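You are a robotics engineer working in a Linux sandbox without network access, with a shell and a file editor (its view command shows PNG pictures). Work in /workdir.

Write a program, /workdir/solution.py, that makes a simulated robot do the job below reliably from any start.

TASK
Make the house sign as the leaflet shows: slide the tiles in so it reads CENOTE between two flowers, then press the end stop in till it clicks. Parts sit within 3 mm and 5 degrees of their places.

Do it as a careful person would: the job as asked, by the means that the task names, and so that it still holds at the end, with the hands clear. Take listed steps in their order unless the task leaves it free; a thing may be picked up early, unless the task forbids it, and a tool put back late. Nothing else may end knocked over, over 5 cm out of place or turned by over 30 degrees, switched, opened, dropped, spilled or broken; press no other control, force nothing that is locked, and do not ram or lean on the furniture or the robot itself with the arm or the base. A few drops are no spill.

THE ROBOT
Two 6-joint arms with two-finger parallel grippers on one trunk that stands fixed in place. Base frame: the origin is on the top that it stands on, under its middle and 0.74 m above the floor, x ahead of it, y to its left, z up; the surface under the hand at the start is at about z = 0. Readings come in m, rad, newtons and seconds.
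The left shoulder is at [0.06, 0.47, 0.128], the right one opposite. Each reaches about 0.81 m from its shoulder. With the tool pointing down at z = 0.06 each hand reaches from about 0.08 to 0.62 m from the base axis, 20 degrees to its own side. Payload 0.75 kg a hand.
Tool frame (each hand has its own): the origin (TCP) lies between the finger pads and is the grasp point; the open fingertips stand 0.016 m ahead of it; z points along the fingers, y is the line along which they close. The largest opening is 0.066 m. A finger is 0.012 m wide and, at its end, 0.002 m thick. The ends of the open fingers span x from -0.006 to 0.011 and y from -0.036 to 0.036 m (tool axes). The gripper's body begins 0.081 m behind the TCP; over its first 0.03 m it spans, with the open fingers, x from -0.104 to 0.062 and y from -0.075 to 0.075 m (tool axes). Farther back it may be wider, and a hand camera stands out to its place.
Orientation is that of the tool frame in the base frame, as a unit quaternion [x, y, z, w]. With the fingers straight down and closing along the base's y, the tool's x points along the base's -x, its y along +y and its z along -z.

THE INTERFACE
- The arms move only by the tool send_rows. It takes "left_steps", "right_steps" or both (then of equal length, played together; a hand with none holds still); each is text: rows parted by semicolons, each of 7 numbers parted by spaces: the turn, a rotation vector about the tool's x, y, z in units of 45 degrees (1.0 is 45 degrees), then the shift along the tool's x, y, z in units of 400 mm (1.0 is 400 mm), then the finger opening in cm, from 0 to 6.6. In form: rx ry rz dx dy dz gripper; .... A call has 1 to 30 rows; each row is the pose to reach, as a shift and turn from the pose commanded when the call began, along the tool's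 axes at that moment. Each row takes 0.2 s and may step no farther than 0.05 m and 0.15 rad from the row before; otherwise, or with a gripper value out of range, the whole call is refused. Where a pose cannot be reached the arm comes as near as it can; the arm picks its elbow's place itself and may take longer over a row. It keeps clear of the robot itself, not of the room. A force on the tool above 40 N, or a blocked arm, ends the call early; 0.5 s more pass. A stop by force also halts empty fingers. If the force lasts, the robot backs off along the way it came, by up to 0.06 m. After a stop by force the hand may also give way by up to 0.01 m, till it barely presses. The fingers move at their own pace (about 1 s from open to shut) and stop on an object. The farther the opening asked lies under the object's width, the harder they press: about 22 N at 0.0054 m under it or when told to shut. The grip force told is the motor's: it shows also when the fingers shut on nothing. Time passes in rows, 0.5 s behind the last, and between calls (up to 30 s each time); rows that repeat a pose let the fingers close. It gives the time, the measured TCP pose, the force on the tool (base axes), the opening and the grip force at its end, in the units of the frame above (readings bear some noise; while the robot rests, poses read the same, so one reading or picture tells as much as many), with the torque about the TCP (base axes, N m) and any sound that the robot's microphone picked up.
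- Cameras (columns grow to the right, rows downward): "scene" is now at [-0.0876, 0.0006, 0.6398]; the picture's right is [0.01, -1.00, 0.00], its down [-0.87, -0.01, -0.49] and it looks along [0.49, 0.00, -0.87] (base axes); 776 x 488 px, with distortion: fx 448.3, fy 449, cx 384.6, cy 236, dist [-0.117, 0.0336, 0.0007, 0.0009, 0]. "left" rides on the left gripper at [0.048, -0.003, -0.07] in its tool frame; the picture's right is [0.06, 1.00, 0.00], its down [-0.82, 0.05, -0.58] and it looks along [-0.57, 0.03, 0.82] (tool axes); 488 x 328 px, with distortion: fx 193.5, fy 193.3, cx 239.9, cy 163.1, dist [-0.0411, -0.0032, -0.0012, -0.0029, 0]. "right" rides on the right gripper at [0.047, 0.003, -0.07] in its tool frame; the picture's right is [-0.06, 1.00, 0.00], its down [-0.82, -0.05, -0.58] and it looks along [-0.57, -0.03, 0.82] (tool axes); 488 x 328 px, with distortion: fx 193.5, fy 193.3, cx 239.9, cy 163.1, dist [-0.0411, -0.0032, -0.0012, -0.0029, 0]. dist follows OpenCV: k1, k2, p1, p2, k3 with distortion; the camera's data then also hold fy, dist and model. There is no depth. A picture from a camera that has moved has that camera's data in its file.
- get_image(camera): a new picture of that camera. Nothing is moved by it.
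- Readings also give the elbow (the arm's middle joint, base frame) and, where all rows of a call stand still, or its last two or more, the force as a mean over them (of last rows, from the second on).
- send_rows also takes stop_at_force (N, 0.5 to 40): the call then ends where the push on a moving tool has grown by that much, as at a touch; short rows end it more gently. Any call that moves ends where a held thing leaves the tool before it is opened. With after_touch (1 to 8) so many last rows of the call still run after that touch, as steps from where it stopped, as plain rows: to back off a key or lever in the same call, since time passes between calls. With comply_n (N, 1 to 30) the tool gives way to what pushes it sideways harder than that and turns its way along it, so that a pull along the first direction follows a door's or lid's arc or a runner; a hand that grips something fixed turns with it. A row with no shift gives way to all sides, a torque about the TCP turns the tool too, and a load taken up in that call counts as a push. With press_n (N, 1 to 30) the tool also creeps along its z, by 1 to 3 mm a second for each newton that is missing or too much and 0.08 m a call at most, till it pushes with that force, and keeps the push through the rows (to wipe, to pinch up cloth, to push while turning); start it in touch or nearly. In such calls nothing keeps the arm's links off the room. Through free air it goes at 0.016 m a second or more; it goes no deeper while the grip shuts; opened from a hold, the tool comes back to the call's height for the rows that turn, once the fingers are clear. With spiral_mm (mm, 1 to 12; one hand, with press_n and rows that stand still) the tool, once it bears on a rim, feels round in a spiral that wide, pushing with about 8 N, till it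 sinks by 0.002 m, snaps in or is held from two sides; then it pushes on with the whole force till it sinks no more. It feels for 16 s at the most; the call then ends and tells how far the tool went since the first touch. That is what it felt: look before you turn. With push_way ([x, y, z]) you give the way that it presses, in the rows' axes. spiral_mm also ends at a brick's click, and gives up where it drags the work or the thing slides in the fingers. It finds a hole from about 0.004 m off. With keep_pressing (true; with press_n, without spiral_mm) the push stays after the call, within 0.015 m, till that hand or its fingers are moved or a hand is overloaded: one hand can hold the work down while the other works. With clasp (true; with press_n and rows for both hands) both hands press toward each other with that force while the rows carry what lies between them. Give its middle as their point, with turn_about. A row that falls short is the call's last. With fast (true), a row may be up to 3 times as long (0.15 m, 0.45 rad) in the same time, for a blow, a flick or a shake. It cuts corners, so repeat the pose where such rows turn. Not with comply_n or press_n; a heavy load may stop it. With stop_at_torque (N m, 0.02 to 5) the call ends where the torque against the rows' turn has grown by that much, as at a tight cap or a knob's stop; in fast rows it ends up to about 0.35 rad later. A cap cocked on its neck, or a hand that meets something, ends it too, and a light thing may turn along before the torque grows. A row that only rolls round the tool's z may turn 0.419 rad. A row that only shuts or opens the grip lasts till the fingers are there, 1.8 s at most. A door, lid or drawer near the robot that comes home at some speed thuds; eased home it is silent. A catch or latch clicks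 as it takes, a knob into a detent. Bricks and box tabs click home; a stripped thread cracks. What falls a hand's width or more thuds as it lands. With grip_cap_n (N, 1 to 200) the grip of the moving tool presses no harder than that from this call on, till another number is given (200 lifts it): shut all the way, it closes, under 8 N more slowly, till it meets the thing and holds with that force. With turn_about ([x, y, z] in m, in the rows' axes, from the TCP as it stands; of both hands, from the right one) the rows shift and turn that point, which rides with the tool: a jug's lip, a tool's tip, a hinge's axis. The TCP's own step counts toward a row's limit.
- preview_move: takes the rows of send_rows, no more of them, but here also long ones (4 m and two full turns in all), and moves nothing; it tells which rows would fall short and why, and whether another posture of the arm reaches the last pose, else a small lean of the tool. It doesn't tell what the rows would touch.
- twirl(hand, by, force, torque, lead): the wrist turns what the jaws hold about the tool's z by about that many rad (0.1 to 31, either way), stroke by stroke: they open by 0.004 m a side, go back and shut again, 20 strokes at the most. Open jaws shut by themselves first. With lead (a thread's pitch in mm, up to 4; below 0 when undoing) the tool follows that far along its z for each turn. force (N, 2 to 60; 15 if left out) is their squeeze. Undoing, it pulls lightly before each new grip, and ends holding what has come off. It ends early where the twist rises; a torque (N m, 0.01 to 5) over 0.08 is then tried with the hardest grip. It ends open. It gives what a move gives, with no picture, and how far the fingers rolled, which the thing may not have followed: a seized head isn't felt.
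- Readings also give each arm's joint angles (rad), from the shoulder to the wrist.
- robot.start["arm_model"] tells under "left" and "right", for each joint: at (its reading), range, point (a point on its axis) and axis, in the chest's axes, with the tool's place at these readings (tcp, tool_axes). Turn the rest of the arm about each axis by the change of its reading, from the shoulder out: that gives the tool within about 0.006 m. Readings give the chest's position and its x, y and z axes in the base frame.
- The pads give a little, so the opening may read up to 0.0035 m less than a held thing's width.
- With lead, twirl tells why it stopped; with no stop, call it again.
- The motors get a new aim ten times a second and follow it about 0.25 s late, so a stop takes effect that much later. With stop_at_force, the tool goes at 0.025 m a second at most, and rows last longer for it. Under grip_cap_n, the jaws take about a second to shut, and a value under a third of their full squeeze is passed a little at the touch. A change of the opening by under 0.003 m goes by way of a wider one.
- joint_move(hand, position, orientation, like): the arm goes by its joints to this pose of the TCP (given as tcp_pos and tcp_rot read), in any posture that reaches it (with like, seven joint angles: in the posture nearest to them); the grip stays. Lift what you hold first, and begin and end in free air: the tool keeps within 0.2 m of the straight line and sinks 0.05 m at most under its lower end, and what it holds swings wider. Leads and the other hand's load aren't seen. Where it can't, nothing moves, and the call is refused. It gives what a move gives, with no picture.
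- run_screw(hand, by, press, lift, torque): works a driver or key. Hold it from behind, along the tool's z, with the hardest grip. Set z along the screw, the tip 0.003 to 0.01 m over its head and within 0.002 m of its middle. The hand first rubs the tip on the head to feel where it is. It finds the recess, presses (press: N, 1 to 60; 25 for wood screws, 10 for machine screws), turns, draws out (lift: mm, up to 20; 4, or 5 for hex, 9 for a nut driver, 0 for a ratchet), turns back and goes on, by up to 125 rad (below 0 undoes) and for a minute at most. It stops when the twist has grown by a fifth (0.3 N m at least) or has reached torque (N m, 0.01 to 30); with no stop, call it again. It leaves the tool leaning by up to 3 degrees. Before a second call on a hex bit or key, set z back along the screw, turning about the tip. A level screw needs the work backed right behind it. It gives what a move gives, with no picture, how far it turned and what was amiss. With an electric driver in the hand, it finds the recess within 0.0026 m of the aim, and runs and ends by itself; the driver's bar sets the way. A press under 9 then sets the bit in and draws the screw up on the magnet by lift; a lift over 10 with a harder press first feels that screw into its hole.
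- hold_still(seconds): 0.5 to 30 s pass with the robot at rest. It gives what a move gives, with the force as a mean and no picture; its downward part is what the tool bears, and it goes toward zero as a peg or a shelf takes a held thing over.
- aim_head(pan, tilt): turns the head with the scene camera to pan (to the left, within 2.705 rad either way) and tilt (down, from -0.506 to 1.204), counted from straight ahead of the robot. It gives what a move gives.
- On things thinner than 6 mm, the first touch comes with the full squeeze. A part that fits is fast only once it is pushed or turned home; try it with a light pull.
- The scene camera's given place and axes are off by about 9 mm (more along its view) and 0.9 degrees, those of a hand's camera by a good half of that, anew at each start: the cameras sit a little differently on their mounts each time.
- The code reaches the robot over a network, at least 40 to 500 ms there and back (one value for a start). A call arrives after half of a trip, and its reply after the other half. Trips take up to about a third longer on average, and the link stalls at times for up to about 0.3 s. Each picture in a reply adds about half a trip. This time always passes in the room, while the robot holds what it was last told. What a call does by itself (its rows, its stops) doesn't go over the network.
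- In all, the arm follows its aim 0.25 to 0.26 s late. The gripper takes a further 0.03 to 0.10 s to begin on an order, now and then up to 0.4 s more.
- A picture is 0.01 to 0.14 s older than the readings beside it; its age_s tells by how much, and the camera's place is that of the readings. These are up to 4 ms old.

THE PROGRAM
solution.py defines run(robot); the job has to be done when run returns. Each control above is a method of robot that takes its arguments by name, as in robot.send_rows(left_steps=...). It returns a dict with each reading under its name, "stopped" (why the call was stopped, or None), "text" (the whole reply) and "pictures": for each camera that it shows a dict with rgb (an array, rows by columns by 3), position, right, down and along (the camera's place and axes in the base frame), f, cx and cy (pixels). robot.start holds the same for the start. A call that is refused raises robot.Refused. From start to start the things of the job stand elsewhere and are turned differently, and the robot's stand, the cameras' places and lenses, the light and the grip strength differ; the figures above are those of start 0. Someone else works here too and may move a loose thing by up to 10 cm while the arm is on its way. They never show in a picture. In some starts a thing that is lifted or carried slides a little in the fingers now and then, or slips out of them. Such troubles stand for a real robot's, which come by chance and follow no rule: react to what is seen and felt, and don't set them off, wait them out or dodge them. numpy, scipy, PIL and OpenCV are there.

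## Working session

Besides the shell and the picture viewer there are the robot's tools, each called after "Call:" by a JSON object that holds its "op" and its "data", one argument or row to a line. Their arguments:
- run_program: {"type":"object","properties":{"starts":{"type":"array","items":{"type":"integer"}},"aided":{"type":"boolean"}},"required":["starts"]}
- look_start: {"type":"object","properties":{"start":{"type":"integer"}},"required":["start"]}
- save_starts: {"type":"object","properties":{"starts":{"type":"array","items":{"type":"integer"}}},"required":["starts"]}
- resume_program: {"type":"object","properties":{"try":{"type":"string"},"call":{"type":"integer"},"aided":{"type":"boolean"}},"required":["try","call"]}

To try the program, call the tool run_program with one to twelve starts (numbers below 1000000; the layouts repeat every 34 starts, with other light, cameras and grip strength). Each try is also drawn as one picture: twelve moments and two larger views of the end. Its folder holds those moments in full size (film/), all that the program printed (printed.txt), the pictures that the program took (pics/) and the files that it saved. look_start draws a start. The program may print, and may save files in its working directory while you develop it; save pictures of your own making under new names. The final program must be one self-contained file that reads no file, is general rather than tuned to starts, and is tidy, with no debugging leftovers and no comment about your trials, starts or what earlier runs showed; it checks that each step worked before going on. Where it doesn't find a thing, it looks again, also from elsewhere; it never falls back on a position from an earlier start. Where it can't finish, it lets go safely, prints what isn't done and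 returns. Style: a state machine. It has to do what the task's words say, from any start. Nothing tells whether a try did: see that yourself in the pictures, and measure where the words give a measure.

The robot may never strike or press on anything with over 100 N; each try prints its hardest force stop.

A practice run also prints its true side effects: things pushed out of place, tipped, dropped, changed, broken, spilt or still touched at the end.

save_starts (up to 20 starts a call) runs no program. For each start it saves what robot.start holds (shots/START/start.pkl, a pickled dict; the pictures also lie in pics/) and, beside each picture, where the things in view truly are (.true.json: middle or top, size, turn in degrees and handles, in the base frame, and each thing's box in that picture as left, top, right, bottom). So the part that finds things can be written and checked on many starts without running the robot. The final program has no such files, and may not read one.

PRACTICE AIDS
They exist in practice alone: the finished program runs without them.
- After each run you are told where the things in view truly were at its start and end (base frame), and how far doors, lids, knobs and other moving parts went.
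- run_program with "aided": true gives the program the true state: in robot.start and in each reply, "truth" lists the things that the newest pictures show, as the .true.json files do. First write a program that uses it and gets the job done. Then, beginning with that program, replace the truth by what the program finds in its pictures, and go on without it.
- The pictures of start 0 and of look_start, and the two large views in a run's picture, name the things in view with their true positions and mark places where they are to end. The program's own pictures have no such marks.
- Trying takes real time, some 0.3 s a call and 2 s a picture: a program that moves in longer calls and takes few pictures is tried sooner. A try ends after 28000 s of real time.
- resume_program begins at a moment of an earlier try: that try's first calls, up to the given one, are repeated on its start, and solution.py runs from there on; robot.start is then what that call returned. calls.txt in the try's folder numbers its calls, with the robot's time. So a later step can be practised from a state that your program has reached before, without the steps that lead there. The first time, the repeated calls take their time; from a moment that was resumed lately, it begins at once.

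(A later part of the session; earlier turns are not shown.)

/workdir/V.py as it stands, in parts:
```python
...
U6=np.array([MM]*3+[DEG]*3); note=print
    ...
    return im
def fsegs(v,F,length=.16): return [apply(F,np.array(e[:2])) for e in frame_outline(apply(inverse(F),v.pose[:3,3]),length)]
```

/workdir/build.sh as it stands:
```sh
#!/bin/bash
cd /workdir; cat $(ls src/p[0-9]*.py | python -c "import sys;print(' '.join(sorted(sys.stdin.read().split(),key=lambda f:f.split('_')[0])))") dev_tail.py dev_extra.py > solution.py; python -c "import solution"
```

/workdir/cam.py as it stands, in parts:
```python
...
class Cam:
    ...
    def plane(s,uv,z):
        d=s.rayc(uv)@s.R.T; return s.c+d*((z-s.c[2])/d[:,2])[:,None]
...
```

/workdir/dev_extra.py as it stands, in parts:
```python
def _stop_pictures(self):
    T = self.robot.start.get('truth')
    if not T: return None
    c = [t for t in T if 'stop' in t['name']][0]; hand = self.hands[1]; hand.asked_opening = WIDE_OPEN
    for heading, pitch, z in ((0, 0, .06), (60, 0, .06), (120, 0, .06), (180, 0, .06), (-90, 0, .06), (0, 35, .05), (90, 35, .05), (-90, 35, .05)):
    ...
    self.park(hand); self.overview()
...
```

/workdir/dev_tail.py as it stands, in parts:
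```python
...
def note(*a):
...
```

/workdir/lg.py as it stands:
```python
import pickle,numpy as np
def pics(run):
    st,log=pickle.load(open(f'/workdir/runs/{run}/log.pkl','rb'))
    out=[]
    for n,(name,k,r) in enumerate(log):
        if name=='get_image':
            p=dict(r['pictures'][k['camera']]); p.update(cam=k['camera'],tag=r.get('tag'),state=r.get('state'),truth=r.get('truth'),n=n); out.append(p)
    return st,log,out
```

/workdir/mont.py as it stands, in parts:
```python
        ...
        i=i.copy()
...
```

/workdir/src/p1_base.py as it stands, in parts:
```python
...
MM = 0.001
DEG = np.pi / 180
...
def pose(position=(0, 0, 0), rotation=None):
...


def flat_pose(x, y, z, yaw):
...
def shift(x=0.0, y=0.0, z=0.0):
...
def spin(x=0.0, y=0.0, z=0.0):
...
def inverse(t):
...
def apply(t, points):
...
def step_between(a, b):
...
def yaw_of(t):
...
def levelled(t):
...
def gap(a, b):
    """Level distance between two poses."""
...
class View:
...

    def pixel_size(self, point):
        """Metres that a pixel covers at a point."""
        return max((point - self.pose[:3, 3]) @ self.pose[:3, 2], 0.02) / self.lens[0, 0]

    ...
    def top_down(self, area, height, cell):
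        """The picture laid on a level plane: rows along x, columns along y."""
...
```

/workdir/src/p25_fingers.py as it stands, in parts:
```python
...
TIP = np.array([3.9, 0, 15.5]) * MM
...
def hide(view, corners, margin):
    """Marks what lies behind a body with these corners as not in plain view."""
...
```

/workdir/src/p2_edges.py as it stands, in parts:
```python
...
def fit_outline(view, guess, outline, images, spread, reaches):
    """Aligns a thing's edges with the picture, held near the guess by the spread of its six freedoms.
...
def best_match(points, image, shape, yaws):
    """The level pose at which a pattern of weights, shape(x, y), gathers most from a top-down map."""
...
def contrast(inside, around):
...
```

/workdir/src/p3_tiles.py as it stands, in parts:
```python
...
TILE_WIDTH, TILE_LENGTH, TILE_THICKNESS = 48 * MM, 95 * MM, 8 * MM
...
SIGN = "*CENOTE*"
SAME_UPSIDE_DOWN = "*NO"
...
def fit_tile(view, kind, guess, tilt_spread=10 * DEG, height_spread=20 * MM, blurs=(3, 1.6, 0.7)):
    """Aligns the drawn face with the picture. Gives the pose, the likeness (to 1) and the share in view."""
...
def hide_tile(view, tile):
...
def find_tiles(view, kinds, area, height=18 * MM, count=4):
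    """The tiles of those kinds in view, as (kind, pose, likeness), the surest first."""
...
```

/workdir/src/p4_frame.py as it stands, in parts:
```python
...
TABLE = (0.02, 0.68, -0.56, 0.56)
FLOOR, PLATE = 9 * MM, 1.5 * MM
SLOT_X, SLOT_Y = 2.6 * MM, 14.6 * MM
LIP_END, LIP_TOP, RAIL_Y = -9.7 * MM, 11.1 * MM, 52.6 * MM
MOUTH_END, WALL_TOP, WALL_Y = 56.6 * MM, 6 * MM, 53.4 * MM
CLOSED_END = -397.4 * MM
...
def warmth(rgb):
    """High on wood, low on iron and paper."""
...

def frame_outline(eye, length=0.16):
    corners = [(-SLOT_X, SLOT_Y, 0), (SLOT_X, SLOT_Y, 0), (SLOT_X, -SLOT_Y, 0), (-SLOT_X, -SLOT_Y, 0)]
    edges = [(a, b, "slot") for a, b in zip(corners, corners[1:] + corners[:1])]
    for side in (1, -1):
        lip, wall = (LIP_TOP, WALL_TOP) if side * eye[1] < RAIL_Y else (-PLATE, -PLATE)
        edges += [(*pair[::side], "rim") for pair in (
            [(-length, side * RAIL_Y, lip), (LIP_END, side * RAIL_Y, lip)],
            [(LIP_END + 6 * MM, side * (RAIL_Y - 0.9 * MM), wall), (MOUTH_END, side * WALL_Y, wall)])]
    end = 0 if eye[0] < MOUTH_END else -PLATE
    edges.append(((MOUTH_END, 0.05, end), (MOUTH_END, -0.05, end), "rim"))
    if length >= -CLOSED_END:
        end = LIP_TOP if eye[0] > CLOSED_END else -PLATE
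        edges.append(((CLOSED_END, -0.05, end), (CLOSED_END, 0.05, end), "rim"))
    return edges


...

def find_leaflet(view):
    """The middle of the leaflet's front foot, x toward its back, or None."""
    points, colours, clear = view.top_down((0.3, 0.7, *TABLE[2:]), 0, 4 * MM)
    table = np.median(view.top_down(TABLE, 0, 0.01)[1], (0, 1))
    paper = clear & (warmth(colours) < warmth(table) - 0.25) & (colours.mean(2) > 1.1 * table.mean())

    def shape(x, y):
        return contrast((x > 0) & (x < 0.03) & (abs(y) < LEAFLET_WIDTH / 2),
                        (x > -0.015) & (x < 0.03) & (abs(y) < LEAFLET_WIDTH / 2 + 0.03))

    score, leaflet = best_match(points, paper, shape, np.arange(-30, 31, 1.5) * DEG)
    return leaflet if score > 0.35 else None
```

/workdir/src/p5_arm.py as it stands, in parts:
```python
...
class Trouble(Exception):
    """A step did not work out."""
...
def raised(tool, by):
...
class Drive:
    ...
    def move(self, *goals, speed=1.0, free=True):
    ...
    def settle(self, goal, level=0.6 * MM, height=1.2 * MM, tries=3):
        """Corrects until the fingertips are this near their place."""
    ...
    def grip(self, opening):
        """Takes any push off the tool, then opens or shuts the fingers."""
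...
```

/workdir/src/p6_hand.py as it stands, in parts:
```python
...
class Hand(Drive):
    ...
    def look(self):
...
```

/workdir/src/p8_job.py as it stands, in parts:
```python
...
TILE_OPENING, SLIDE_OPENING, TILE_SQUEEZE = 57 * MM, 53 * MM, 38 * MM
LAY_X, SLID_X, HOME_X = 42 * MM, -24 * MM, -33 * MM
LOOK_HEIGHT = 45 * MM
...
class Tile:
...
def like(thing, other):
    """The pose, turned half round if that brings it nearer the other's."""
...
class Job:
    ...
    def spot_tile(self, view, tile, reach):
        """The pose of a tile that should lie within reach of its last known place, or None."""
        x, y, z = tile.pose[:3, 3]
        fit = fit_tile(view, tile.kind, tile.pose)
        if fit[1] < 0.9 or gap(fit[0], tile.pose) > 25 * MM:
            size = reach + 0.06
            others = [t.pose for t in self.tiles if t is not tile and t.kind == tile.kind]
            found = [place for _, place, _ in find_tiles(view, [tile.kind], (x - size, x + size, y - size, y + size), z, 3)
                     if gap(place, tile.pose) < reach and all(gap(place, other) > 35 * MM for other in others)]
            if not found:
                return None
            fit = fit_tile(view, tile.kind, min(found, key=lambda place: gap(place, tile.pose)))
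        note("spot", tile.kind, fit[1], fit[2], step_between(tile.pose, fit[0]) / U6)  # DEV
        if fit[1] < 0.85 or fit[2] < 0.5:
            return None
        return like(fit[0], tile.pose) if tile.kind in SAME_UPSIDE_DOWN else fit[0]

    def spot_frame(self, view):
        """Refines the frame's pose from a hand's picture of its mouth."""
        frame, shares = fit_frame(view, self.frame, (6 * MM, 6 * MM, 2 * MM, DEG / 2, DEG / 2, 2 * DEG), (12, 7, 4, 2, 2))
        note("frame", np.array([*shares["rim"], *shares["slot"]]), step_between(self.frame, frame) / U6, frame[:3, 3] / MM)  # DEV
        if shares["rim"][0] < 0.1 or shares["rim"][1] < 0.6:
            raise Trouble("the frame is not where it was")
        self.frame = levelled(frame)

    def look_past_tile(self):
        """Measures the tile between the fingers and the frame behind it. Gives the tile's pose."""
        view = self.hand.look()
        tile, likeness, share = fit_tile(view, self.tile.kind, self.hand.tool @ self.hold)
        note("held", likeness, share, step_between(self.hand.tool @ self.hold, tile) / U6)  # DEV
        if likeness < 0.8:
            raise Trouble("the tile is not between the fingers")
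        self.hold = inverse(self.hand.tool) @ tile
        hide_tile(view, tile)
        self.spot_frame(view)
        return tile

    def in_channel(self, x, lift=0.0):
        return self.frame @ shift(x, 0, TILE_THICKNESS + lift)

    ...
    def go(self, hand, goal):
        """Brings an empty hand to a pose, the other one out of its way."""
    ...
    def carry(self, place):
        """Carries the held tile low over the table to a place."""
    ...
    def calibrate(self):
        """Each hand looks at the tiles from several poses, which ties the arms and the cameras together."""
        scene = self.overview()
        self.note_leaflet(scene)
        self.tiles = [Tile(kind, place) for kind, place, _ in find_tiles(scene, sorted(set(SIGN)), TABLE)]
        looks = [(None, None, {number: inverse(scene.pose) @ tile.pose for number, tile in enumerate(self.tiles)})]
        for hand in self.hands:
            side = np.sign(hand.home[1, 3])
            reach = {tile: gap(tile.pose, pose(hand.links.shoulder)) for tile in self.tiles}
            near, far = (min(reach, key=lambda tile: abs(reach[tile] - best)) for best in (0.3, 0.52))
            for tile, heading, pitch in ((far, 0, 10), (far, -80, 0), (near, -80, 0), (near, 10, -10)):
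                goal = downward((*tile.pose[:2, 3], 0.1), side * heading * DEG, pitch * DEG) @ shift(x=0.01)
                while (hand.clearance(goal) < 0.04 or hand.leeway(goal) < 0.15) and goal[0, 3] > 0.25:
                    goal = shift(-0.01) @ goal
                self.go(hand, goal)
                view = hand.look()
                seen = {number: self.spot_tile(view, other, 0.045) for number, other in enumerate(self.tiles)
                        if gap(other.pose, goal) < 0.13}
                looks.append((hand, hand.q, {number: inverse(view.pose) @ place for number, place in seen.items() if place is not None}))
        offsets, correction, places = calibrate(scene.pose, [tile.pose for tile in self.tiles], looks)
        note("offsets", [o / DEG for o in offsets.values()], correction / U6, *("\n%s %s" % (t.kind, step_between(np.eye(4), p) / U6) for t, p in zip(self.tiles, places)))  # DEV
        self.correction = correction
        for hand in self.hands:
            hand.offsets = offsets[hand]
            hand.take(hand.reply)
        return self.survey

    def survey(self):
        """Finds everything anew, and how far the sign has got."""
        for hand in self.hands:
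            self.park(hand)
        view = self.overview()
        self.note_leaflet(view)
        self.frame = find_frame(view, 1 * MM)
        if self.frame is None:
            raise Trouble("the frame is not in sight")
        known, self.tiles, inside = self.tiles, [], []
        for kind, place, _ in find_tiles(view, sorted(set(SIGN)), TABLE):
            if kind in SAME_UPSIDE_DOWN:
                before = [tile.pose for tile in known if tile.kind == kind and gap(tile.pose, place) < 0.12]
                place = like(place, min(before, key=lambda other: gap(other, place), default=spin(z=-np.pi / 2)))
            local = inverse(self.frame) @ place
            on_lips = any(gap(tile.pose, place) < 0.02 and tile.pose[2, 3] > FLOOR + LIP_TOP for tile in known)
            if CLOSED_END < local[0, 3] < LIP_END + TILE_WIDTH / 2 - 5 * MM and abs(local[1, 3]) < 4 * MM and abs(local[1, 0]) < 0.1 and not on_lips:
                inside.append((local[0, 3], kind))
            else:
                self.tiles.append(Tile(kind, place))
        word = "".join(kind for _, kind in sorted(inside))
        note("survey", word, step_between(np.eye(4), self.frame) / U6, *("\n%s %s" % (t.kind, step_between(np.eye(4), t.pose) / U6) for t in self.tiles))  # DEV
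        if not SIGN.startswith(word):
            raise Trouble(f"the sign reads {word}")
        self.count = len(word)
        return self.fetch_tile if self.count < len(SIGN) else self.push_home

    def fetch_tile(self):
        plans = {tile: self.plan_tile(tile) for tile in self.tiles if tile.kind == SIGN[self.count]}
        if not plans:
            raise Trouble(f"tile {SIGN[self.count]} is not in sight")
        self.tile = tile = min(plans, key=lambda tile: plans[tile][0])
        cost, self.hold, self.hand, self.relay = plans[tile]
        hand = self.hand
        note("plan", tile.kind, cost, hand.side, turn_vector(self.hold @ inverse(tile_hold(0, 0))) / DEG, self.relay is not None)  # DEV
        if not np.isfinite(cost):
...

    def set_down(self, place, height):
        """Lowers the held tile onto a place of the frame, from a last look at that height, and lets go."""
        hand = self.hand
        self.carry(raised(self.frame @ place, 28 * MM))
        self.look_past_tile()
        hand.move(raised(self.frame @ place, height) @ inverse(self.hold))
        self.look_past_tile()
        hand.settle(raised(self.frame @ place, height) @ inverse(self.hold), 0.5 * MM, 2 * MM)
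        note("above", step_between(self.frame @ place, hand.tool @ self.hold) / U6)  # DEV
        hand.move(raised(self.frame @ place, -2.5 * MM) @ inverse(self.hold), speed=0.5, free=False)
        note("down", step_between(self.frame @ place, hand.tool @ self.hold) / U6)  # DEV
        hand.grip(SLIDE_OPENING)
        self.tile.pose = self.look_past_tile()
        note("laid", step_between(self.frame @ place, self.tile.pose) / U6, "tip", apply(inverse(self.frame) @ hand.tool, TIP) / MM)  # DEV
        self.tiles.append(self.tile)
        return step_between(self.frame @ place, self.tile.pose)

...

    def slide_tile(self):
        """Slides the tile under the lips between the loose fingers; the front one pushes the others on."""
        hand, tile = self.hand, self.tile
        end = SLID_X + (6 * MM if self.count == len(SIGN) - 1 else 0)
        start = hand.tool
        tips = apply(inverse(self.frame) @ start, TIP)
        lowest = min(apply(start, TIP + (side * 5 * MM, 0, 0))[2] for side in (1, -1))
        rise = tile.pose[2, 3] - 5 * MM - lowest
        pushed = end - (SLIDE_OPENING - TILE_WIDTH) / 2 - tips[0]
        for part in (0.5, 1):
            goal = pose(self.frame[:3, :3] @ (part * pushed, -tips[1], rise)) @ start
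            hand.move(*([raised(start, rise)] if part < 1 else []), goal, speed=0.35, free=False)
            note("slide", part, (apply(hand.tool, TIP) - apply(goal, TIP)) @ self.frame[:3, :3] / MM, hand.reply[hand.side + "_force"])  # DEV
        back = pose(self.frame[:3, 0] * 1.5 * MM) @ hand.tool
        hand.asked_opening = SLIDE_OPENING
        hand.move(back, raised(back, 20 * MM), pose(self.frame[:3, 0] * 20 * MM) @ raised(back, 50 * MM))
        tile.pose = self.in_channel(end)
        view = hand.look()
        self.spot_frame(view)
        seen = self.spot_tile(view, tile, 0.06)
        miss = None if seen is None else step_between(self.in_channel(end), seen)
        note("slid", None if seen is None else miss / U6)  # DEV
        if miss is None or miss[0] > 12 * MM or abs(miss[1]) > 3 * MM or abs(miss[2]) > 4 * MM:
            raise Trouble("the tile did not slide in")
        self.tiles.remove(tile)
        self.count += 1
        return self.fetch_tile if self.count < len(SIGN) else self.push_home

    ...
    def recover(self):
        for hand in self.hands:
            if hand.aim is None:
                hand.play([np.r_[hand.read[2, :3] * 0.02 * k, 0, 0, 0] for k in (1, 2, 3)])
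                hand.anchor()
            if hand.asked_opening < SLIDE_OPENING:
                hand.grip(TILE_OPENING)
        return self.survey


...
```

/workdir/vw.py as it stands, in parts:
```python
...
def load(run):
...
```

View /workdir/v/a.png

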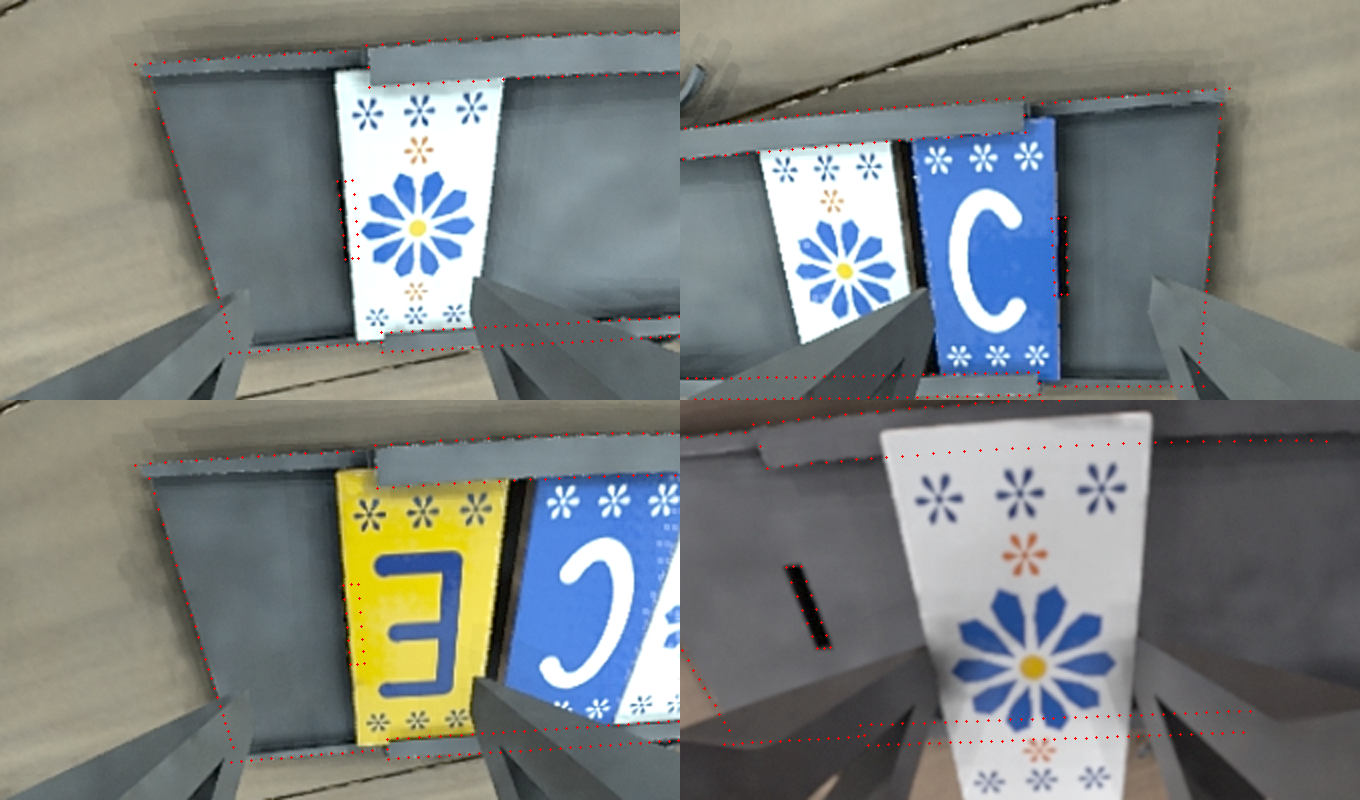

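```bash
cd /workdir && python - <<'E'
p='src/p4_frame.py'; s=open(p).read()
a=s.index('def frame_outline'); b=s.index('def find_leaflet')
s=s[:a]+'''def frame_outline(eye):
    corners = [(-SLOT_X, SLOT_Y, 0), (SLOT_X, SLOT_Y, 0), (SLOT_X, -SLOT_Y, 0), (-SLOT_X, -SLOT_Y, 0)]
    edges = [(a, b, "slot") for a, b in zip(corners, corners[1:] + corners[:1])]
    for side in (1, -1):
        lip, wall = (LIP_TOP, WALL_TOP) if side * eye[1] < RAIL_Y else (-PLATE, -PLATE)
        edges += [(*pair[::side], "rim") for pair in (
            [(CLOSED_END, side * RAIL_Y, lip), (LIP_END, side * RAIL_Y, lip)],
            [(LIP_END + 6 * MM, side * (RAIL_Y - 0.9 * MM), wall), (MOUTH_END, side * WALL_Y, wall)])]
        inner = LIP_TOP - LIP_THICKNESS * (side * eye[1] < LIP_Y)
        edges.append(((CLOSED_END + 0.015, side * LIP_Y, inner), (LIP_END, side * LIP_Y, inner), "lip"))
    mouth, closed = 0 if eye[0] < MOUTH_END else -PLATE, LIP_TOP if eye[0] > CLOSED_END else -PLATE
    return edges + [((MOUTH_END, 0.05, mouth), (MOUTH_END, -0.05, mouth), "end"),
                    ((CLOSED_END, -0.05, closed), (CLOSED_END, 0.05, closed), "end")]


def fit_frame(view, guess, spread, reaches, near):
    iron = -20 * warmth(view.rgb)
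    images = {"rim": iron, "end": iron, "slot": -2.5 * np.sqrt(view.rgb.mean(2))}
    if near:
        images["lip"] = 1.5 * np.sqrt(view.rgb)
    return fit_outline(view, guess, frame_outline, images, spread, reaches)


def hide_lips(view, frame):
    for side in (1, -1):
        for x in np.arange(CLOSED_END, LIP_END - 0.01, (LIP_END - CLOSED_END) / 8):
            corners = itertools.product((x, x + (LIP_END - CLOSED_END) / 8), (side * LIP_Y, side * RAIL_Y), (TILE_THICKNESS, LIP_TOP))
            hide(view, apply(frame, list(corners)), 1)


def find_frame(view, tiles, before):
    """The frame in a picture of the whole table, or None. It is taken to point the way it did before."""
    points, colours, clear = view.top_down(TABLE, FLOOR, 4 * MM)
    warm = warmth(colours)
    other = np.clip(np.abs(warm - np.median(warm[clear])) / 0.3, 0, 1) * clear
    iron = other * (colours.mean(2) < 1.3 * np.median(colours[clear].mean(1)))
    for tile in tiles:
        iron[(abs(apply(inverse(tile), points)[..., :2]) < (TILE_WIDTH / 2, TILE_LENGTH / 2)).all(-1)] = 0.6
    half = (MOUTH_END - CLOSED_END) / 2

    def shape(x, y):
        return contrast((abs(x) < half) & (abs(y) < RAIL_Y), (abs(x) < half + 0.015) & (abs(y) < RAIL_Y + 0.015))

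    for image in (iron, other):
        middle = best_match(points, image, shape, np.arange(0, 180, 3) * DEG)[1]
        guesses = [middle @ spin(z=way) @ shift(half - MOUTH_END + along) for way in (0, np.pi) for along in (0, -0.015, 0.015)]
        if before is not None:
            guesses = [guess for guess in guesses if guess[:2, 0] @ before[:2, 0] > 0] + [flat_pose(*before[:2, 3], FLOOR, yaw_of(before))]
        fits = [fit_frame(view, guess, (0.02, 0.02, MM, DEG / 2, DEG / 2, 3 * DEG), (8, 5, 3, 2), False) for guess in guesses]
        frame, shares = max(fits, key=lambda fit: sum(share for _, share in fit[1].values()))
        if shares["rim"][1] > 0.6 and shares["end"][1] > 0.25 and (before is not None or shares["slot"][1] > 0.4):
            return levelled(frame)
    return None


'''+s[b:]
s=s.replace("FLOOR, PLATE = 9 * MM","FLOOR, PLATE = 10 * MM").replace("LIP_END, LIP_TOP, RAIL_Y = -9.7 * MM, 11.1 * MM, 52.6 * MM","LIP_END, LIP_TOP, LIP_THICKNESS, LIP_Y, RAIL_Y = -9.7 * MM, 11.1 * MM, 2.2 * MM, 42.6 * MM, 52.6 * MM")
s=s.lstrip('\n'); s='\n\n'+s
open(p,'w').write(s)
E
sed -i 's/def fsegs(v,F,length=.16): return \[apply(F,np.array(e\[:2\])) for e in frame_outline(apply(inverse(F),v.pose\[:3,3\]),length)\]/def fsegs(v,F): return [apply(F,np.array(e[:2])) for e in frame_outline(apply(inverse(F),v.pose[:3,3]))]/' V.py
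cat > t9.py <<'E'
from vw import *
def fmt(sh): return {k:(int(a),round(float(b),2)) for k,(a,b) in sh.items()}
for run,ns in (('008_start0',(42,)),('008_start4',(48,50,56,60,71,73,79,83,90,92,99,103,111)),('008_start10',(47,49,55,64))):
    V=load(run)
    F0=V[ns[0]].info['frame']; F0[2,3]=FLOOR
    for n in ns:
        v=V[n]
        t,l,s=fit_tile(v,v.info['kind'],v.info['tool']@v.info['hold'])
        if n not in (60,83,103): hide_tile(v,t)
        F,sh=fit_frame(v,F0,(6*MM,6*MM,2*MM,DEG/2,DEG/2,2*DEG),(12,7,4,2,2),True)
        print(run,n,fmt(sh),step_between(F0,F)/U6, step_between(F,t)/U6 if n in (56,79,99,55) else '')
for run in ('008_start0','008_start4','008_start10'):
    V=load(run); F=None
    for n,v in list(V.items())[1:]:
        if v.info['side']=='scene':
            t0=time.time(); T=[t for _,t,_ in find_tiles(v,sorted(set(SIGN)),TABLE)]; t1=time.time()
            F=find_frame(v,T,F); print(run,n,None if F is None else step_between(np.eye(4),F)/U6,round(t1-t0,1),round(time.time()-t1,1))
E
OMP_NUM_THREADS=1 python t9.py
```

```text
008_start0 42 {'rim': (25, 0.44), 'end': (2, 1.0), 'slot': (23, 0.87), 'lip': (28, 1.0)} [-3.47 -2.77 -0.5   0.01  0.01 -0.37] 
008_start4 48 {'rim': (51, 0.49), 'end': (0, 0.0), 'slot': (12, 0.83), 'lip': (28, 1.0)} [ 2.94  0.63 -0.45 -0.13  0.01 -0.24] 
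008_start4 50 {'rim': (42, 0.62), 'end': (1, 0.0), 'slot': (17, 0.76), 'lip': (17, 0.94)} [ 3.5   0.28 -0.11 -0.11  0.   -0.26] 
008_start4 56 {'rim': (40, 0.72), 'end': (1, 0.0), 'slot': (15, 0.6), 'lip': (14, 1.0)} [ 1.41  0.34 -0.46 -0.14  0.02 -0.13] [43.43  0.14  9.47  0.2  -0.14 -0.52]
008_start4 60 {'rim': (115, 0.85), 'end': (30, 1.0), 'slot': (26, 0.5), 'lip': (115, 0.7)} [ 2.9   0.68 -0.84  0.32  0.26 -0.46] 
008_start4 71 {'rim': (37, 0.19), 'end': (0, 0.0), 'slot': (17, 0.65), 'lip': (33, 1.0)} [ 2.02  2.84 -0.65 -0.02  0.01 -0.19] 
008_start4 73 {'rim': (51, 0.47), 'end': (0, 0.0), 'slot': (13, 0.62), 'lip': (26, 0.96)} [ 1.25  2.65 -0.64 -0.08 -0.02 -0.  ] 
008_start4 79 {'rim': (50, 0.6), 'end': (0, 0.0), 'slot': (11, 0.55), 'lip': (23, 1.0)} [ 1.12  2.6  -0.58 -0.09 -0.02 -0.07] [40.62  0.1   9.28  0.34 -0.13  0.53]
008_start4 83 {'rim': (128, 0.8), 'end': (25, 1.0), 'slot': (26, 0.54), 'lip': (88, 0.8)} [ 2.27  2.97 -0.42 -0.13 -0.12  0.2 ] 
008_start4 90 {'rim': (49, 0.86), 'end': (1, 1.0), 'slot': (23, 1.0), 'lip': (27, 0.81)} [ 2.92  0.33 -2.36  0.1  -0.06 -0.57] 
008_start4 92 {'rim': (45, 0.8), 'end': (1, 0.0), 'slot': (17, 1.0), 'lip': (21, 0.29)} [ 3.45  0.93 -1.06  0.06 -0.05 -0.68] 
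008_start4 99 {'rim': (44, 0.77), 'end': (1, 0.0), 'slot': (13, 1.0), 'lip': (17, 0.41)} [ 3.8   0.5  -0.85  0.02 -0.04 -0.8 ] [41.41  0.83  8.98  0.54 -0.35  0.03]
008_start4 103 {'rim': (113, 0.88), 'end': (29, 1.0), 'slot': (26, 0.04), 'lip': (110, 0.75)} [ 2.42  0.9  -0.04  0.18  0.17 -0.53] 
008_start4 111 {'rim': (37, 0.92), 'end': (29, 1.0), 'slot': (0, 0.0), 'lip': (46, 0.93)} [-1.47 -1.26 -1.07 -0.02 -0.36 -0.28] 
008_start10 47 {'rim': (37, 0.62), 'end': (30, 0.97), 'slot': (26, 1.0), 'lip': (57, 0.96)} [ 0.96 -2.98 -1.11 -0.13  0.41 -0.02] 
008_start10 49 {'rim': (35, 0.29), 'end': (11, 1.0), 'slot': (23, 0.96), 'lip': (55, 0.96)} [ 2.5  -2.07 -3.34 -0.18 -0.12  0.14] 
008_start10 55 {'rim': (35, 0.34), 'end': (10, 1.0), 'slot': (19, 1.0), 'lip': (57, 1.0)} [ 0.49 -2.28 -1.07  0.03  0.57  0.07] [-74.4    1.39  17.28  -0.44  -0.37  -0.96]
008_start10 64 {'rim': (4, 0.75), 'end': (0, 0.0), 'slot': (16, 0.56), 'lip': (18, 1.0)} [ 0.13  0.94 -1.34  0.08  0.02  0.26] 
008_start0 36 [ 164.31  -47.89    9.7    -0.     -0.   -102.4 ] 3.9 0.3
008_start0 46 [ 164.26  -47.9     9.68   -0.     -0.   -102.41] 3.8 0.2
008_start0 58 [ 164.61  -47.85    9.72   -0.     -0.   -102.35] 3.9 0.2
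008_start0 70 [ 164.55  -47.83    9.85   -0.     -0.   -102.37] 4.0 0.2
008_start0 82 [ 168.13  -32.12    9.94   -0.     -0.   -102.2 ] 4.0 0.2
008_start4 42 [ 172.78 -242.93   10.1    -0.     -0.   -100.18] 4.1 0.3
008_start4 62 [ 172.71 -243.03   10.11   -0.     -0.   -100.17] 4.1 0.3
008_start4 115 [ 172.75 -243.05   10.11   -0.     -0.   -100.17] 4.1 0.2
008_start4 116 [ 172.69 -242.98   10.23   -0.     -0.   -100.2 ] 4.2 0.3
008_start4 117 [ 172.8  -243.05   10.14   -0.     -0.   -100.17] 4.4 0.3
008_start10 41 [307.32  59.5   11.6    0.     0.    64.54] 4.1 0.3
008_start10 68 [307.32  58.76  10.78   0.     0.    64.58] 4.2 0.3
008_start10 88 [307.26  59.23  11.5    0.     0.    64.58] 4.3 0.3
008_start10 98 [307.41  59.21  11.56   0.     0.    64.39] 4.0 0.3
008_start10 103 [307.31  59.18  11.56   0.     0.    64.49] 4.0 0.3
```

```bash
cd /workdir && python - <<'E'
p='src/p4_frame.py'; s=open(p).read()
s=s.replace('''    points, colours, clear = view.top_down(TABLE, FLOOR, 4 * MM)
    warm = warmth(colours)
''','''    spread = (0.02, 0.02, MM, DEG / 2, DEG / 2, 3 * DEG)
    if before is not None:
        frame, shares = fit_frame(view, flat_pose(*before[:2, 3], FLOOR, yaw_of(before)), spread, (5, 3, 2), False)
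        if shares["rim"][1] > 0.65 and shares["end"][1] > 0.4 and gap(frame, before) < 8 * MM:
            return levelled(frame)
    points, colours, clear = view.top_down(TABLE, FLOOR, 4 * MM)
    warm = warmth(colours)
''')
s=s.replace('''        if before is not None:
            guesses = [guess for guess in guesses if guess[:2, 0] @ before[:2, 0] > 0] + [flat_pose(*before[:2, 3], FLOOR, yaw_of(before))]
        fits = [fit_frame(view, guess, (0.02, 0.02, MM, DEG / 2, DEG / 2, 3 * DEG), (8, 5, 3, 2), False) for guess in guesses]
''','''        fits = [fit_frame(view, guess, spread, (8, 5, 3, 2), False) for guess in guesses
                if before is None or guess[:2, 0] @ before[:2, 0] > 0]
''')
open(p,'w').write(s)

p='src/p8_job.py'; s=open(p).read()
s=s.replace("LAY_X, SLID_X, HOME_X = 42 * MM, -24 * MM, -33 * MM","LAY_X, SLID_X, HOME_X = 42 * MM, -31 * MM, -33 * MM")
a=s.index('    def spot_frame'); b=s.index('    def in_channel')
s=s[:a]+'''    def spot_frame(self, view, by_slot):
        """The frame's pose from a hand's picture, which need not show the slot."""
        for x, y in ((0, 0), (8, 0), (-8, 0), (0, 8), (0, -8)):
            frame, shares = fit_frame(view, self.frame @ shift(x * MM, y * MM),
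                                      (6 * MM, 6 * MM, 2 * MM, DEG / 2, DEG / 2, 1.5 * DEG), (12, 7, 4, 2, 2), True)
            note("frame", {k: (int(a), round(float(b), 2)) for k, (a, b) in shares.items()}, step_between(self.frame, frame) / U6)  # DEV
            fits = {name: count * share for name, (count, share) in shares.items() if share > 0.45}
            if fits.get("rim", 0) + fits.get("lip", 0) >= 8 and (fits.get("slot", 0) >= 5 or not by_slot):
                return levelled(frame)
        raise Trouble("the frame is not where it was")

    def look_past_tile(self):
        """Measures how the tile sits between the fingers. Gives the view with the tile hidden."""
        view, expected = self.hand.look(), self.hand.tool @ self.hold
        for slid, swung in itertools.product((0, 12 * MM, -12 * MM), (0, 15 * DEG, -15 * DEG)):
            tile, likeness, _ = fit_tile(view, self.tile.kind, expected @ shift(y=slid) @ spin(x=swung))
            note("held", likeness, step_between(expected, tile) / U6)  # DEV
            if likeness > 0.8:
                self.hold = inverse(self.hand.tool) @ tile
                hide_tile(view, tile)
                return view
        raise Trouble("the tile is not between the fingers")

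'''+s[b:]
a=s.index('        self.frame = find_frame(view, 1 * MM)'); b=s.index('    def fetch_tile')
s=s[:a]+'''        found = find_tiles(view, sorted(set(SIGN)), TABLE)
        frame = find_frame(view, [place for _, place, _ in found], self.frame)
        if frame is None:
            raise Trouble("the frame is not in sight")
        self.frame, known, self.tiles, number = frame, self.tiles, [], self.count + 1
        for kind, place, _ in sorted(found, key=lambda fit: -(inverse(frame) @ fit[1])[0, 3]):
            if kind in SAME_UPSIDE_DOWN:
                before = [tile.pose for tile in known if tile.kind == kind and gap(tile.pose, place) < 0.12]
                place = like(place, min(before, key=lambda other: gap(other, place), default=spin(z=-np.pi / 2)))
            x, y, _ = apply(inverse(frame), view.on_level(place[:3, 3], frame[2, 3] + TILE_THICKNESS))
            on_lips = any(gap(tile.pose, place) < 0.02 and tile.pose[2, 3] > FLOOR + LIP_TOP + 3 * MM for tile in known)
            in_line = CLOSED_END < x < 0 and abs(y) < 3 * MM and abs((inverse(frame) @ place)[1, 0]) < 0.06 and not on_lips
            note("in line", kind, x / MM, y / MM, in_line)  # DEV
            if in_line and kind in SIGN[:min(number, self.count + (x > SLID_X - 0.02))]:
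                number = SIGN.rindex(kind, 0, min(number, self.count + (x > SLID_X - 0.02)))
                self.count = max(self.count, number + 1)
            else:
                self.tiles.append(Tile(kind, place))
        note("survey", self.count, step_between(np.eye(4), self.frame) / U6, *("\\n%s %s" % (t.kind, step_between(np.eye(4), t.pose) / U6) for t in self.tiles))  # DEV
        return self.fetch_tile if self.count < len(SIGN) else self.push_home

'''+s[b:]
a=s.index('    def set_down'); b=s.index('    def slide_tile')
s=s[:a]+'''    def set_down(self, place, height, by_slot):
        """Lowers the held tile onto a place of the frame, from a last look at that height, and lets go.

        Gives the frame as last seen and the step from the place to where the tile lies.
        """
        hand = self.hand
        self.carry(raised(self.frame @ place, 28 * MM))
        frame = self.spot_frame(self.look_past_tile(), by_slot)
        hand.move(raised(frame @ place, height) @ inverse(self.hold))
        frame = self.spot_frame(self.look_past_tile(), by_slot)
        hand.settle(raised(frame @ place, height) @ inverse(self.hold), 0.5 * MM, 2 * MM)
        note("above", step_between(frame @ place, hand.tool @ self.hold) / U6)  # DEV
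        hand.move(raised(frame @ place, -2 * MM) @ inverse(self.hold), speed=0.5, free=False)
        note("down", step_between(frame @ place, hand.tool @ self.hold) / U6)  # DEV
        hand.grip(SLIDE_OPENING)
        self.tiles.append(self.tile)
        self.tile.pose = hand.tool @ self.hold
        self.look_past_tile()
        self.tile.pose = hand.tool @ self.hold
        note("laid", step_between(frame @ place, self.tile.pose) / U6, "tip", apply(inverse(frame) @ hand.tool, TIP) / MM)  # DEV
        return frame, step_between(frame @ place, self.tile.pose)

    def pass_tile(self):
        """Lays the tile across the frame's lips for the other hand."""
        self.set_down(self.relay, 8 * MM, False)
        self.hand.grip(TILE_OPENING)
        return self.fetch_tile

    def lay_tile(self):
        self.frame, miss = self.set_down(shift(LAY_X, 0, TILE_THICKNESS), 9 * MM, True)
        if abs(miss[1]) > 3 * MM or np.linalg.norm(miss[3:5]) > 2.2 * DEG:
            raise Trouble("the tile does not lie flat in the mouth")
        return self.slide_tile

    def put_back(self):
        """Lays the held tile where it was taken from."""
        self.carry(raised(self.tile.pose, 6 * MM))
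        self.hand.move(raised(self.tile.pose, -1 * MM) @ inverse(self.hold), speed=0.5, free=False)
        self.hand.grip(TILE_OPENING)
        self.tiles.append(self.tile)
        return self.survey

'''+s[b:]
s=s.replace("end = SLID_X + (6 * MM if self.count == len(SIGN) - 1 else 0)","end = SLID_X + (13 * MM if self.count == len(SIGN) - 1 else 0)")
s=s.replace('''        view = hand.look()
        self.spot_frame(view)
        seen = self.spot_tile(view, tile, 0.06)''','''        view = hand.look()
        self.frame = self.spot_frame(view, False)
        hide_lips(view, self.frame)
        seen = self.spot_tile(view, tile, 0.06)''')
s=s.replace('''            self.spot_frame(view)
            seen = self.spot_tile(view, last, 0.045)''','''            self.frame = self.spot_frame(view, False)
            hide_lips(view, self.frame)
            seen = self.spot_tile(view, last, 0.045)''')
s=s.replace("if fit[1] < 0.85 or fit[2] < 0.5:","if fit[1] < 0.8 or fit[2] < 0.45:")
s=s.replace('''            if hand.asked_opening < SLIDE_OPENING:
                hand.grip(TILE_OPENING)
        return self.survey''','''        if self.hand and self.hand.asked_opening == TILE_SQUEEZE and self.hand.opening > TILE_WIDTH - 6 * MM and self.tile not in self.tiles:
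            return self.put_back
        for hand in self.hands:
            if hand.asked_opening < SLIDE_OPENING:
                hand.grip(TILE_OPENING)
        return self.survey''')
open(p,'w').write(s)
p='src/p1_base.py'; s=open(p).read()
s=s.replace('''    def pixel_size(self''','''    def on_level(self, point, height):
        """Where the line of sight through a point meets a level plane."""
        eye = self.pose[:3, 3]
        return eye + (point - eye) * (height - eye[2]) / (point[2] - eye[2])

    def pixel_size(self''')
open(p,'w').write(s)
E
./build.sh
```

```text
(no output)
```

Call:
{"op": "run_program", "data": {
  "starts": [0,4,10,2,22,25],
  "aided": true
}}

```text
start 0: the program ran to its end; ended at 310 s after 148 calls; force stops 0; side effects: none; picture: runs/009_start0/film.png
truly, at the start (base frame, m): iron sign frame middle [0.22, 0.114, 0.01], turned -102.0 degrees; flower tile middle [0.41, -0.122, 0.016], turned -85.0 degrees; letter tile middle [0.405, 0.12, 0.016], turned -90.0 degrees; letter tile middle [0.404, -0.272, 0.016], turned 97.0 degrees; letter tile middle [0.405, 0.283, 0.016], turned -85.0 degrees; letter tile middle [0.405, -0.04, 0.016], turned -90.0 degrees; letter tile middle [0.41, 0.201, 0.016], turned 91.0 degrees; letter tile middle [0.406, 0.033, 0.016], turned -85.0 degrees; flower tile middle [0.428, -0.194, 0.015], turned -90.0 degrees; end stop middle [0.25, -0.33, 0.017], turned -90.0 degrees; leaflet middle [0.612, -0.042, 0.133], turned -96.0 degrees
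truly, at the end (base frame, m): iron sign frame middle [0.22, 0.115, 0.01], turned -103.0 degrees; flower tile middle [0.199, 0.078, 0.014], turned -103.0 degrees; letter tile middle [0.189, 0.031, 0.014], turned -103.0 degrees; letter tile middle [0.404, -0.272, 0.016], turned 97.0 degrees; letter tile middle [0.157, -0.112, 0.011], turned -103.0 degrees; letter tile middle [0.405, -0.04, 0.016], turned -90.0 degrees; letter tile middle [0.41, 0.201, 0.016], turned 91.0 degrees; letter tile middle [0.171, -0.046, 0.014], turned -101.0 degrees; flower tile middle [0.428, -0.194, 0.015], turned -90.0 degrees; end stop middle [0.25, -0.33, 0.017], turned -90.0 degrees
slide_tile: the tile did not slide in
slide_tile: the tile did not slide in
lay_tile: the tile does not lie flat in the mouth
lay_tile: the tile does not lie flat in the mouth
survey: the frame is not in sight

start 4: the program ran to its end; ended at 467 s after 259 calls; force stops 0; side effects: none; picture: runs/009_start4/film.png
truly, at the start (base frame, m): iron sign frame middle [0.209, -0.076, 0.01], turned -101.0 degrees; flower tile middle [0.399, -0.215, 0.016], turned -88.0 degrees; letter tile middle [0.404, 0.036, 0.016], turned -89.0 degrees; letter tile middle [0.405, -0.38, 0.016], turned 96.0 degrees; letter tile middle [0.399, 0.235, 0.014], turned -91.0 degrees; letter tile middle [0.4, -0.139, 0.016], turned -95.0 degrees; letter tile middle [0.406, 0.137, 0.016], turned 81.0 degrees; letter tile middle [0.404, -0.056, 0.016], turned -90.0 degrees; flower tile middle [0.399, -0.29, 0.016], turned -94.0 degrees; end stop middle [0.323, -0.415, 0.013], turned -7.0 degrees; leaflet middle [0.598, -0.01, 0.133], turned -88.0 degrees
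truly, at the end (base frame, m): iron sign frame middle [0.209, -0.076, 0.01], turned -101.0 degrees; flower tile middle [0.17, -0.209, 0.014], turned -101.0 degrees; letter tile middle [0.225, 0.073, 0.014], turned -101.0 degrees; letter tile middle [0.179, -0.162, 0.014], turned -101.0 degrees; letter tile middle [0.207, -0.021, 0.014], turned -101.0 degrees; letter tile middle [0.198, -0.068, 0.014], turned -101.0 degrees; letter tile middle [0.189, -0.115, 0.014], turned -101.0 degrees; letter tile middle [0.216, 0.026, 0.014], turned -101.0 degrees; flower tile middle [0.235, 0.12, 0.014], turned -101.0 degrees; end stop middle [0.323, -0.415, 0.013], turned -7.0 degrees

start 10: the program ran to its end; ended at 631 s after 303 calls; force stops 0; side effects: sign tile1 is still touched; picture: runs/009_start10/film.png
truly, at the start (base frame, m): iron sign frame middle [0.224, -0.091, 0.01], turned 64.0 degrees; flower tile middle [0.458, -0.174, 0.016], turned -96.0 degrees; letter tile middle [0.447, 0.057, 0.016], turned -88.0 degrees; letter tile middle [0.456, -0.337, 0.016], turned 86.0 degrees; letter tile middle [0.449, 0.239, 0.016], turned -88.0 degrees; letter tile middle [0.447, -0.077, 0.016], turned -90.0 degrees; letter tile middle [0.459, 0.167, 0.016], turned 94.0 degrees; letter tile middle [0.455, -0.01, 0.016], turned -90.0 degrees; flower tile middle [0.459, -0.266, 0.016], turned -92.0 degrees; end stop middle [0.355, -0.391, 0.007], turned 158.0 degrees; leaflet middle [0.667, -0.031, 0.133], turned -97.0 degrees
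truly, at the end (base frame, m): iron sign frame middle [0.224, -0.091, 0.01], turned 64.0 degrees; flower tile middle [0.313, 0.061, 0.014], turned 63.0 degrees; letter tile middle [0.186, -0.197, 0.014], turned 64.0 degrees; letter tile middle [0.291, 0.018, 0.014], turned 63.0 degrees; letter tile middle [0.228, -0.111, 0.014], turned 63.0 degrees; letter tile middle [0.249, -0.068, 0.014], turned 63.0 degrees; letter tile middle [0.27, -0.025, 0.014], turned 63.0 degrees; letter tile middle [0.207, -0.154, 0.014], turned 64.0 degrees; flower tile middle [0.165, -0.241, 0.014], turned 63.0 degrees; end stop middle [0.355, -0.391, 0.007], turned 158.0 degrees; leaflet middle [0.667, -0.031, 0.133], turned -97.0 degrees
lay_tile: the left arm stopped short (stopped in row 9 (left hand): the held thing left the tool; the commanded pose is now the measured one)
pass_tile: the right arm stopped short (stopped in row 17 (right hand): the held thing left the tool; the commanded pose is now the measured one)
slide_tile: the tile did not slide in
fetch_tile: no tile is in the fingers
fetch_tile: no tile is in the fingers

start 2: the program ran to its end; ended at 364 s after 141 calls; force stops 0; side effects: none; picture: runs/009_start2/film.png
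truly, at the start (base frame, m): iron sign frame middle [0.202, -0.064, 0.01], turned 97.0 degrees; flower tile middle [0.418, -0.167, 0.016], turned -91.0 degrees; letter tile middle [0.457, 0.064, 0.016], turned -90.0 degrees; letter tile middle [0.432, -0.316, 0.015], turned 88.0 degrees; letter tile middle [0.322, 0.252, 0.004], turned -61.0 degrees; letter tile middle [0.393, -0.099, 0.012], turned -86.0 degrees; letter tile middle [0.455, 0.15, 0.016], turned 90.0 degrees; letter tile middle [0.463, -0.007, 0.016], turned -90.0 degrees; flower tile middle [0.452, -0.238, 0.016], turned -92.0 degrees; end stop middle [0.3, -0.38, 0.017], turned -90.0 degrees; leaflet middle [0.636, -0.144, 0.133], turned -89.0 degrees
truly, at the end (base frame, m): iron sign frame middle [0.169, -0.074, 0.01], turned 114.0 degrees; flower tile middle [0.418, -0.167, 0.016], turned -91.0 degrees; letter tile middle [0.114, 0.082, 0.014], turned 112.0 degrees; letter tile middle [0.432, -0.316, 0.015], turned 88.0 degrees; letter tile middle [0.322, 0.252, 0.004], turned -61.0 degrees; letter tile middle [0.393, -0.099, 0.012], turned -86.0 degrees; letter tile middle [0.455, 0.15, 0.016], turned 90.0 degrees; letter tile middle [0.366, 0.02, 0.004], turned -39.0 degrees; flower tile middle [0.138, 0.028, 0.014], turned 114.0 degrees; end stop middle [0.3, -0.38, 0.017], turned -90.0 degrees; leaflet middle [0.636, -0.144, 0.133], turned -89.0 degrees
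slide_tile: the tile did not slide in
lay_tile: the frame is not where it was
lay_tile: the frame is not where it was
lay_tile: the tile is not between the fingers
put_back: the left arm stopped short (stopped in row 26 (left hand): the held thing left the tool; the commanded pose is now the measured one)

start 22: the program ran to its end; ended at 648 s after 286 calls; force stops 0; side effects: none; picture: runs/009_start22/film.png
truly, at the start (base frame, m): iron sign frame middle [0.187, -0.08, 0.01], turned -103.0 degrees; flower tile middle [0.397, -0.163, 0.012], turned -84.0 degrees; letter tile middle [0.454, 0.06, 0.016], turned -95.0 degrees; letter tile middle [0.516, -0.328, 0.012], turned 76.0 degrees; letter tile middle [0.341, 0.292, 0.004], turned -123.0 degrees; letter tile middle [0.455, -0.09, 0.016], turned -90.0 degrees; letter tile middle [0.477, 0.17, 0.015], turned 93.0 degrees; letter tile middle [0.457, -0.021, 0.016], turned -87.0 degrees; flower tile middle [0.459, -0.233, 0.016], turned -92.0 degrees; end stop middle [0.349, -0.412, 0.007], turned -55.0 degrees; leaflet middle [0.659, 0.083, 0.133], turned -88.0 degrees
truly, at the end (base frame, m): iron sign frame middle [0.187, -0.08, 0.01], turned -103.0 degrees; flower tile middle [0.144, -0.212, 0.014], turned -103.0 degrees; letter tile middle [0.209, 0.069, 0.014], turned -103.0 degrees; letter tile middle [0.198, 0.022, 0.014], turned -103.0 degrees; letter tile middle [0.187, -0.025, 0.014], turned -103.0 degrees; letter tile middle [0.177, -0.071, 0.014], turned -103.0 degrees; letter tile middle [0.166, -0.118, 0.014], turned -103.0 degrees; letter tile middle [0.155, -0.165, 0.014], turned -103.0 degrees; flower tile middle [0.219, 0.116, 0.014], turned -103.0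 degrees; end stop middle [0.349, -0.412, 0.007], turned -55.0 degrees
fetch_tile: no tile is in the fingers

start 25: the program ran to its end; ended at 422 s after 222 calls; force stops 0; side effects: sign tile6 is still touched; picture: runs/009_start25/film.png
truly, at the start (base frame, m): iron sign frame middle [0.161, -0.096, 0.01], turned 93.0 degrees; flower tile middle [0.429, -0.207, 0.015], turned -90.0 degrees; letter tile middle [0.405, 0.023, 0.016], turned -90.0 degrees; letter tile middle [0.405, -0.38, 0.016], turned 90.0 degrees; letter tile middle [0.531, 0.063, 0.004], turned -89.0 degrees; letter tile middle [0.402, -0.142, 0.016], turned -92.0 degrees; letter tile middle [0.405, 0.1, 0.016], turned 90.0 degrees; letter tile middle [0.403, -0.045, 0.016], turned -88.0 degrees; flower tile middle [0.462, -0.301, 0.012], turned -84.0 degrees; end stop middle [0.244, -0.386, 0.007], turned 62.0 degrees; leaflet middle [0.639, -0.193, 0.133], turned -89.0 degrees
truly, at the end (base frame, m): iron sign frame middle [0.161, -0.096, 0.01], turned 93.0 degrees; flower tile middle [0.175, -0.117, 0.014], turned 93.0 degrees; letter tile middle [0.173, -0.069, 0.014], turned 93.0 degrees; letter tile middle [0.17, -0.021, 0.014], turned 93.0 degrees; letter tile middle [0.167, 0.027, 0.014], turned 93.0 degrees; letter tile middle [0.165, 0.074, 0.014], turned 93.0 degrees; letter tile middle [0.161, 0.12, 0.035], turned 93.0 degrees; letter tile middle [0.403, -0.045, 0.016], turned -88.0 degrees; flower tile middle [0.462, -0.301, 0.012], turned -84.0 degrees; end stop middle [0.244, -0.386, 0.007], turned 62.0 degrees
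fetch_tile: no tile is in the fingers
fetch_tile: no tile is in the fingers
slide_tile: the tile did not slide in
lay_tile: the frame is not where it was
lay_tile: the frame is not where it was
```

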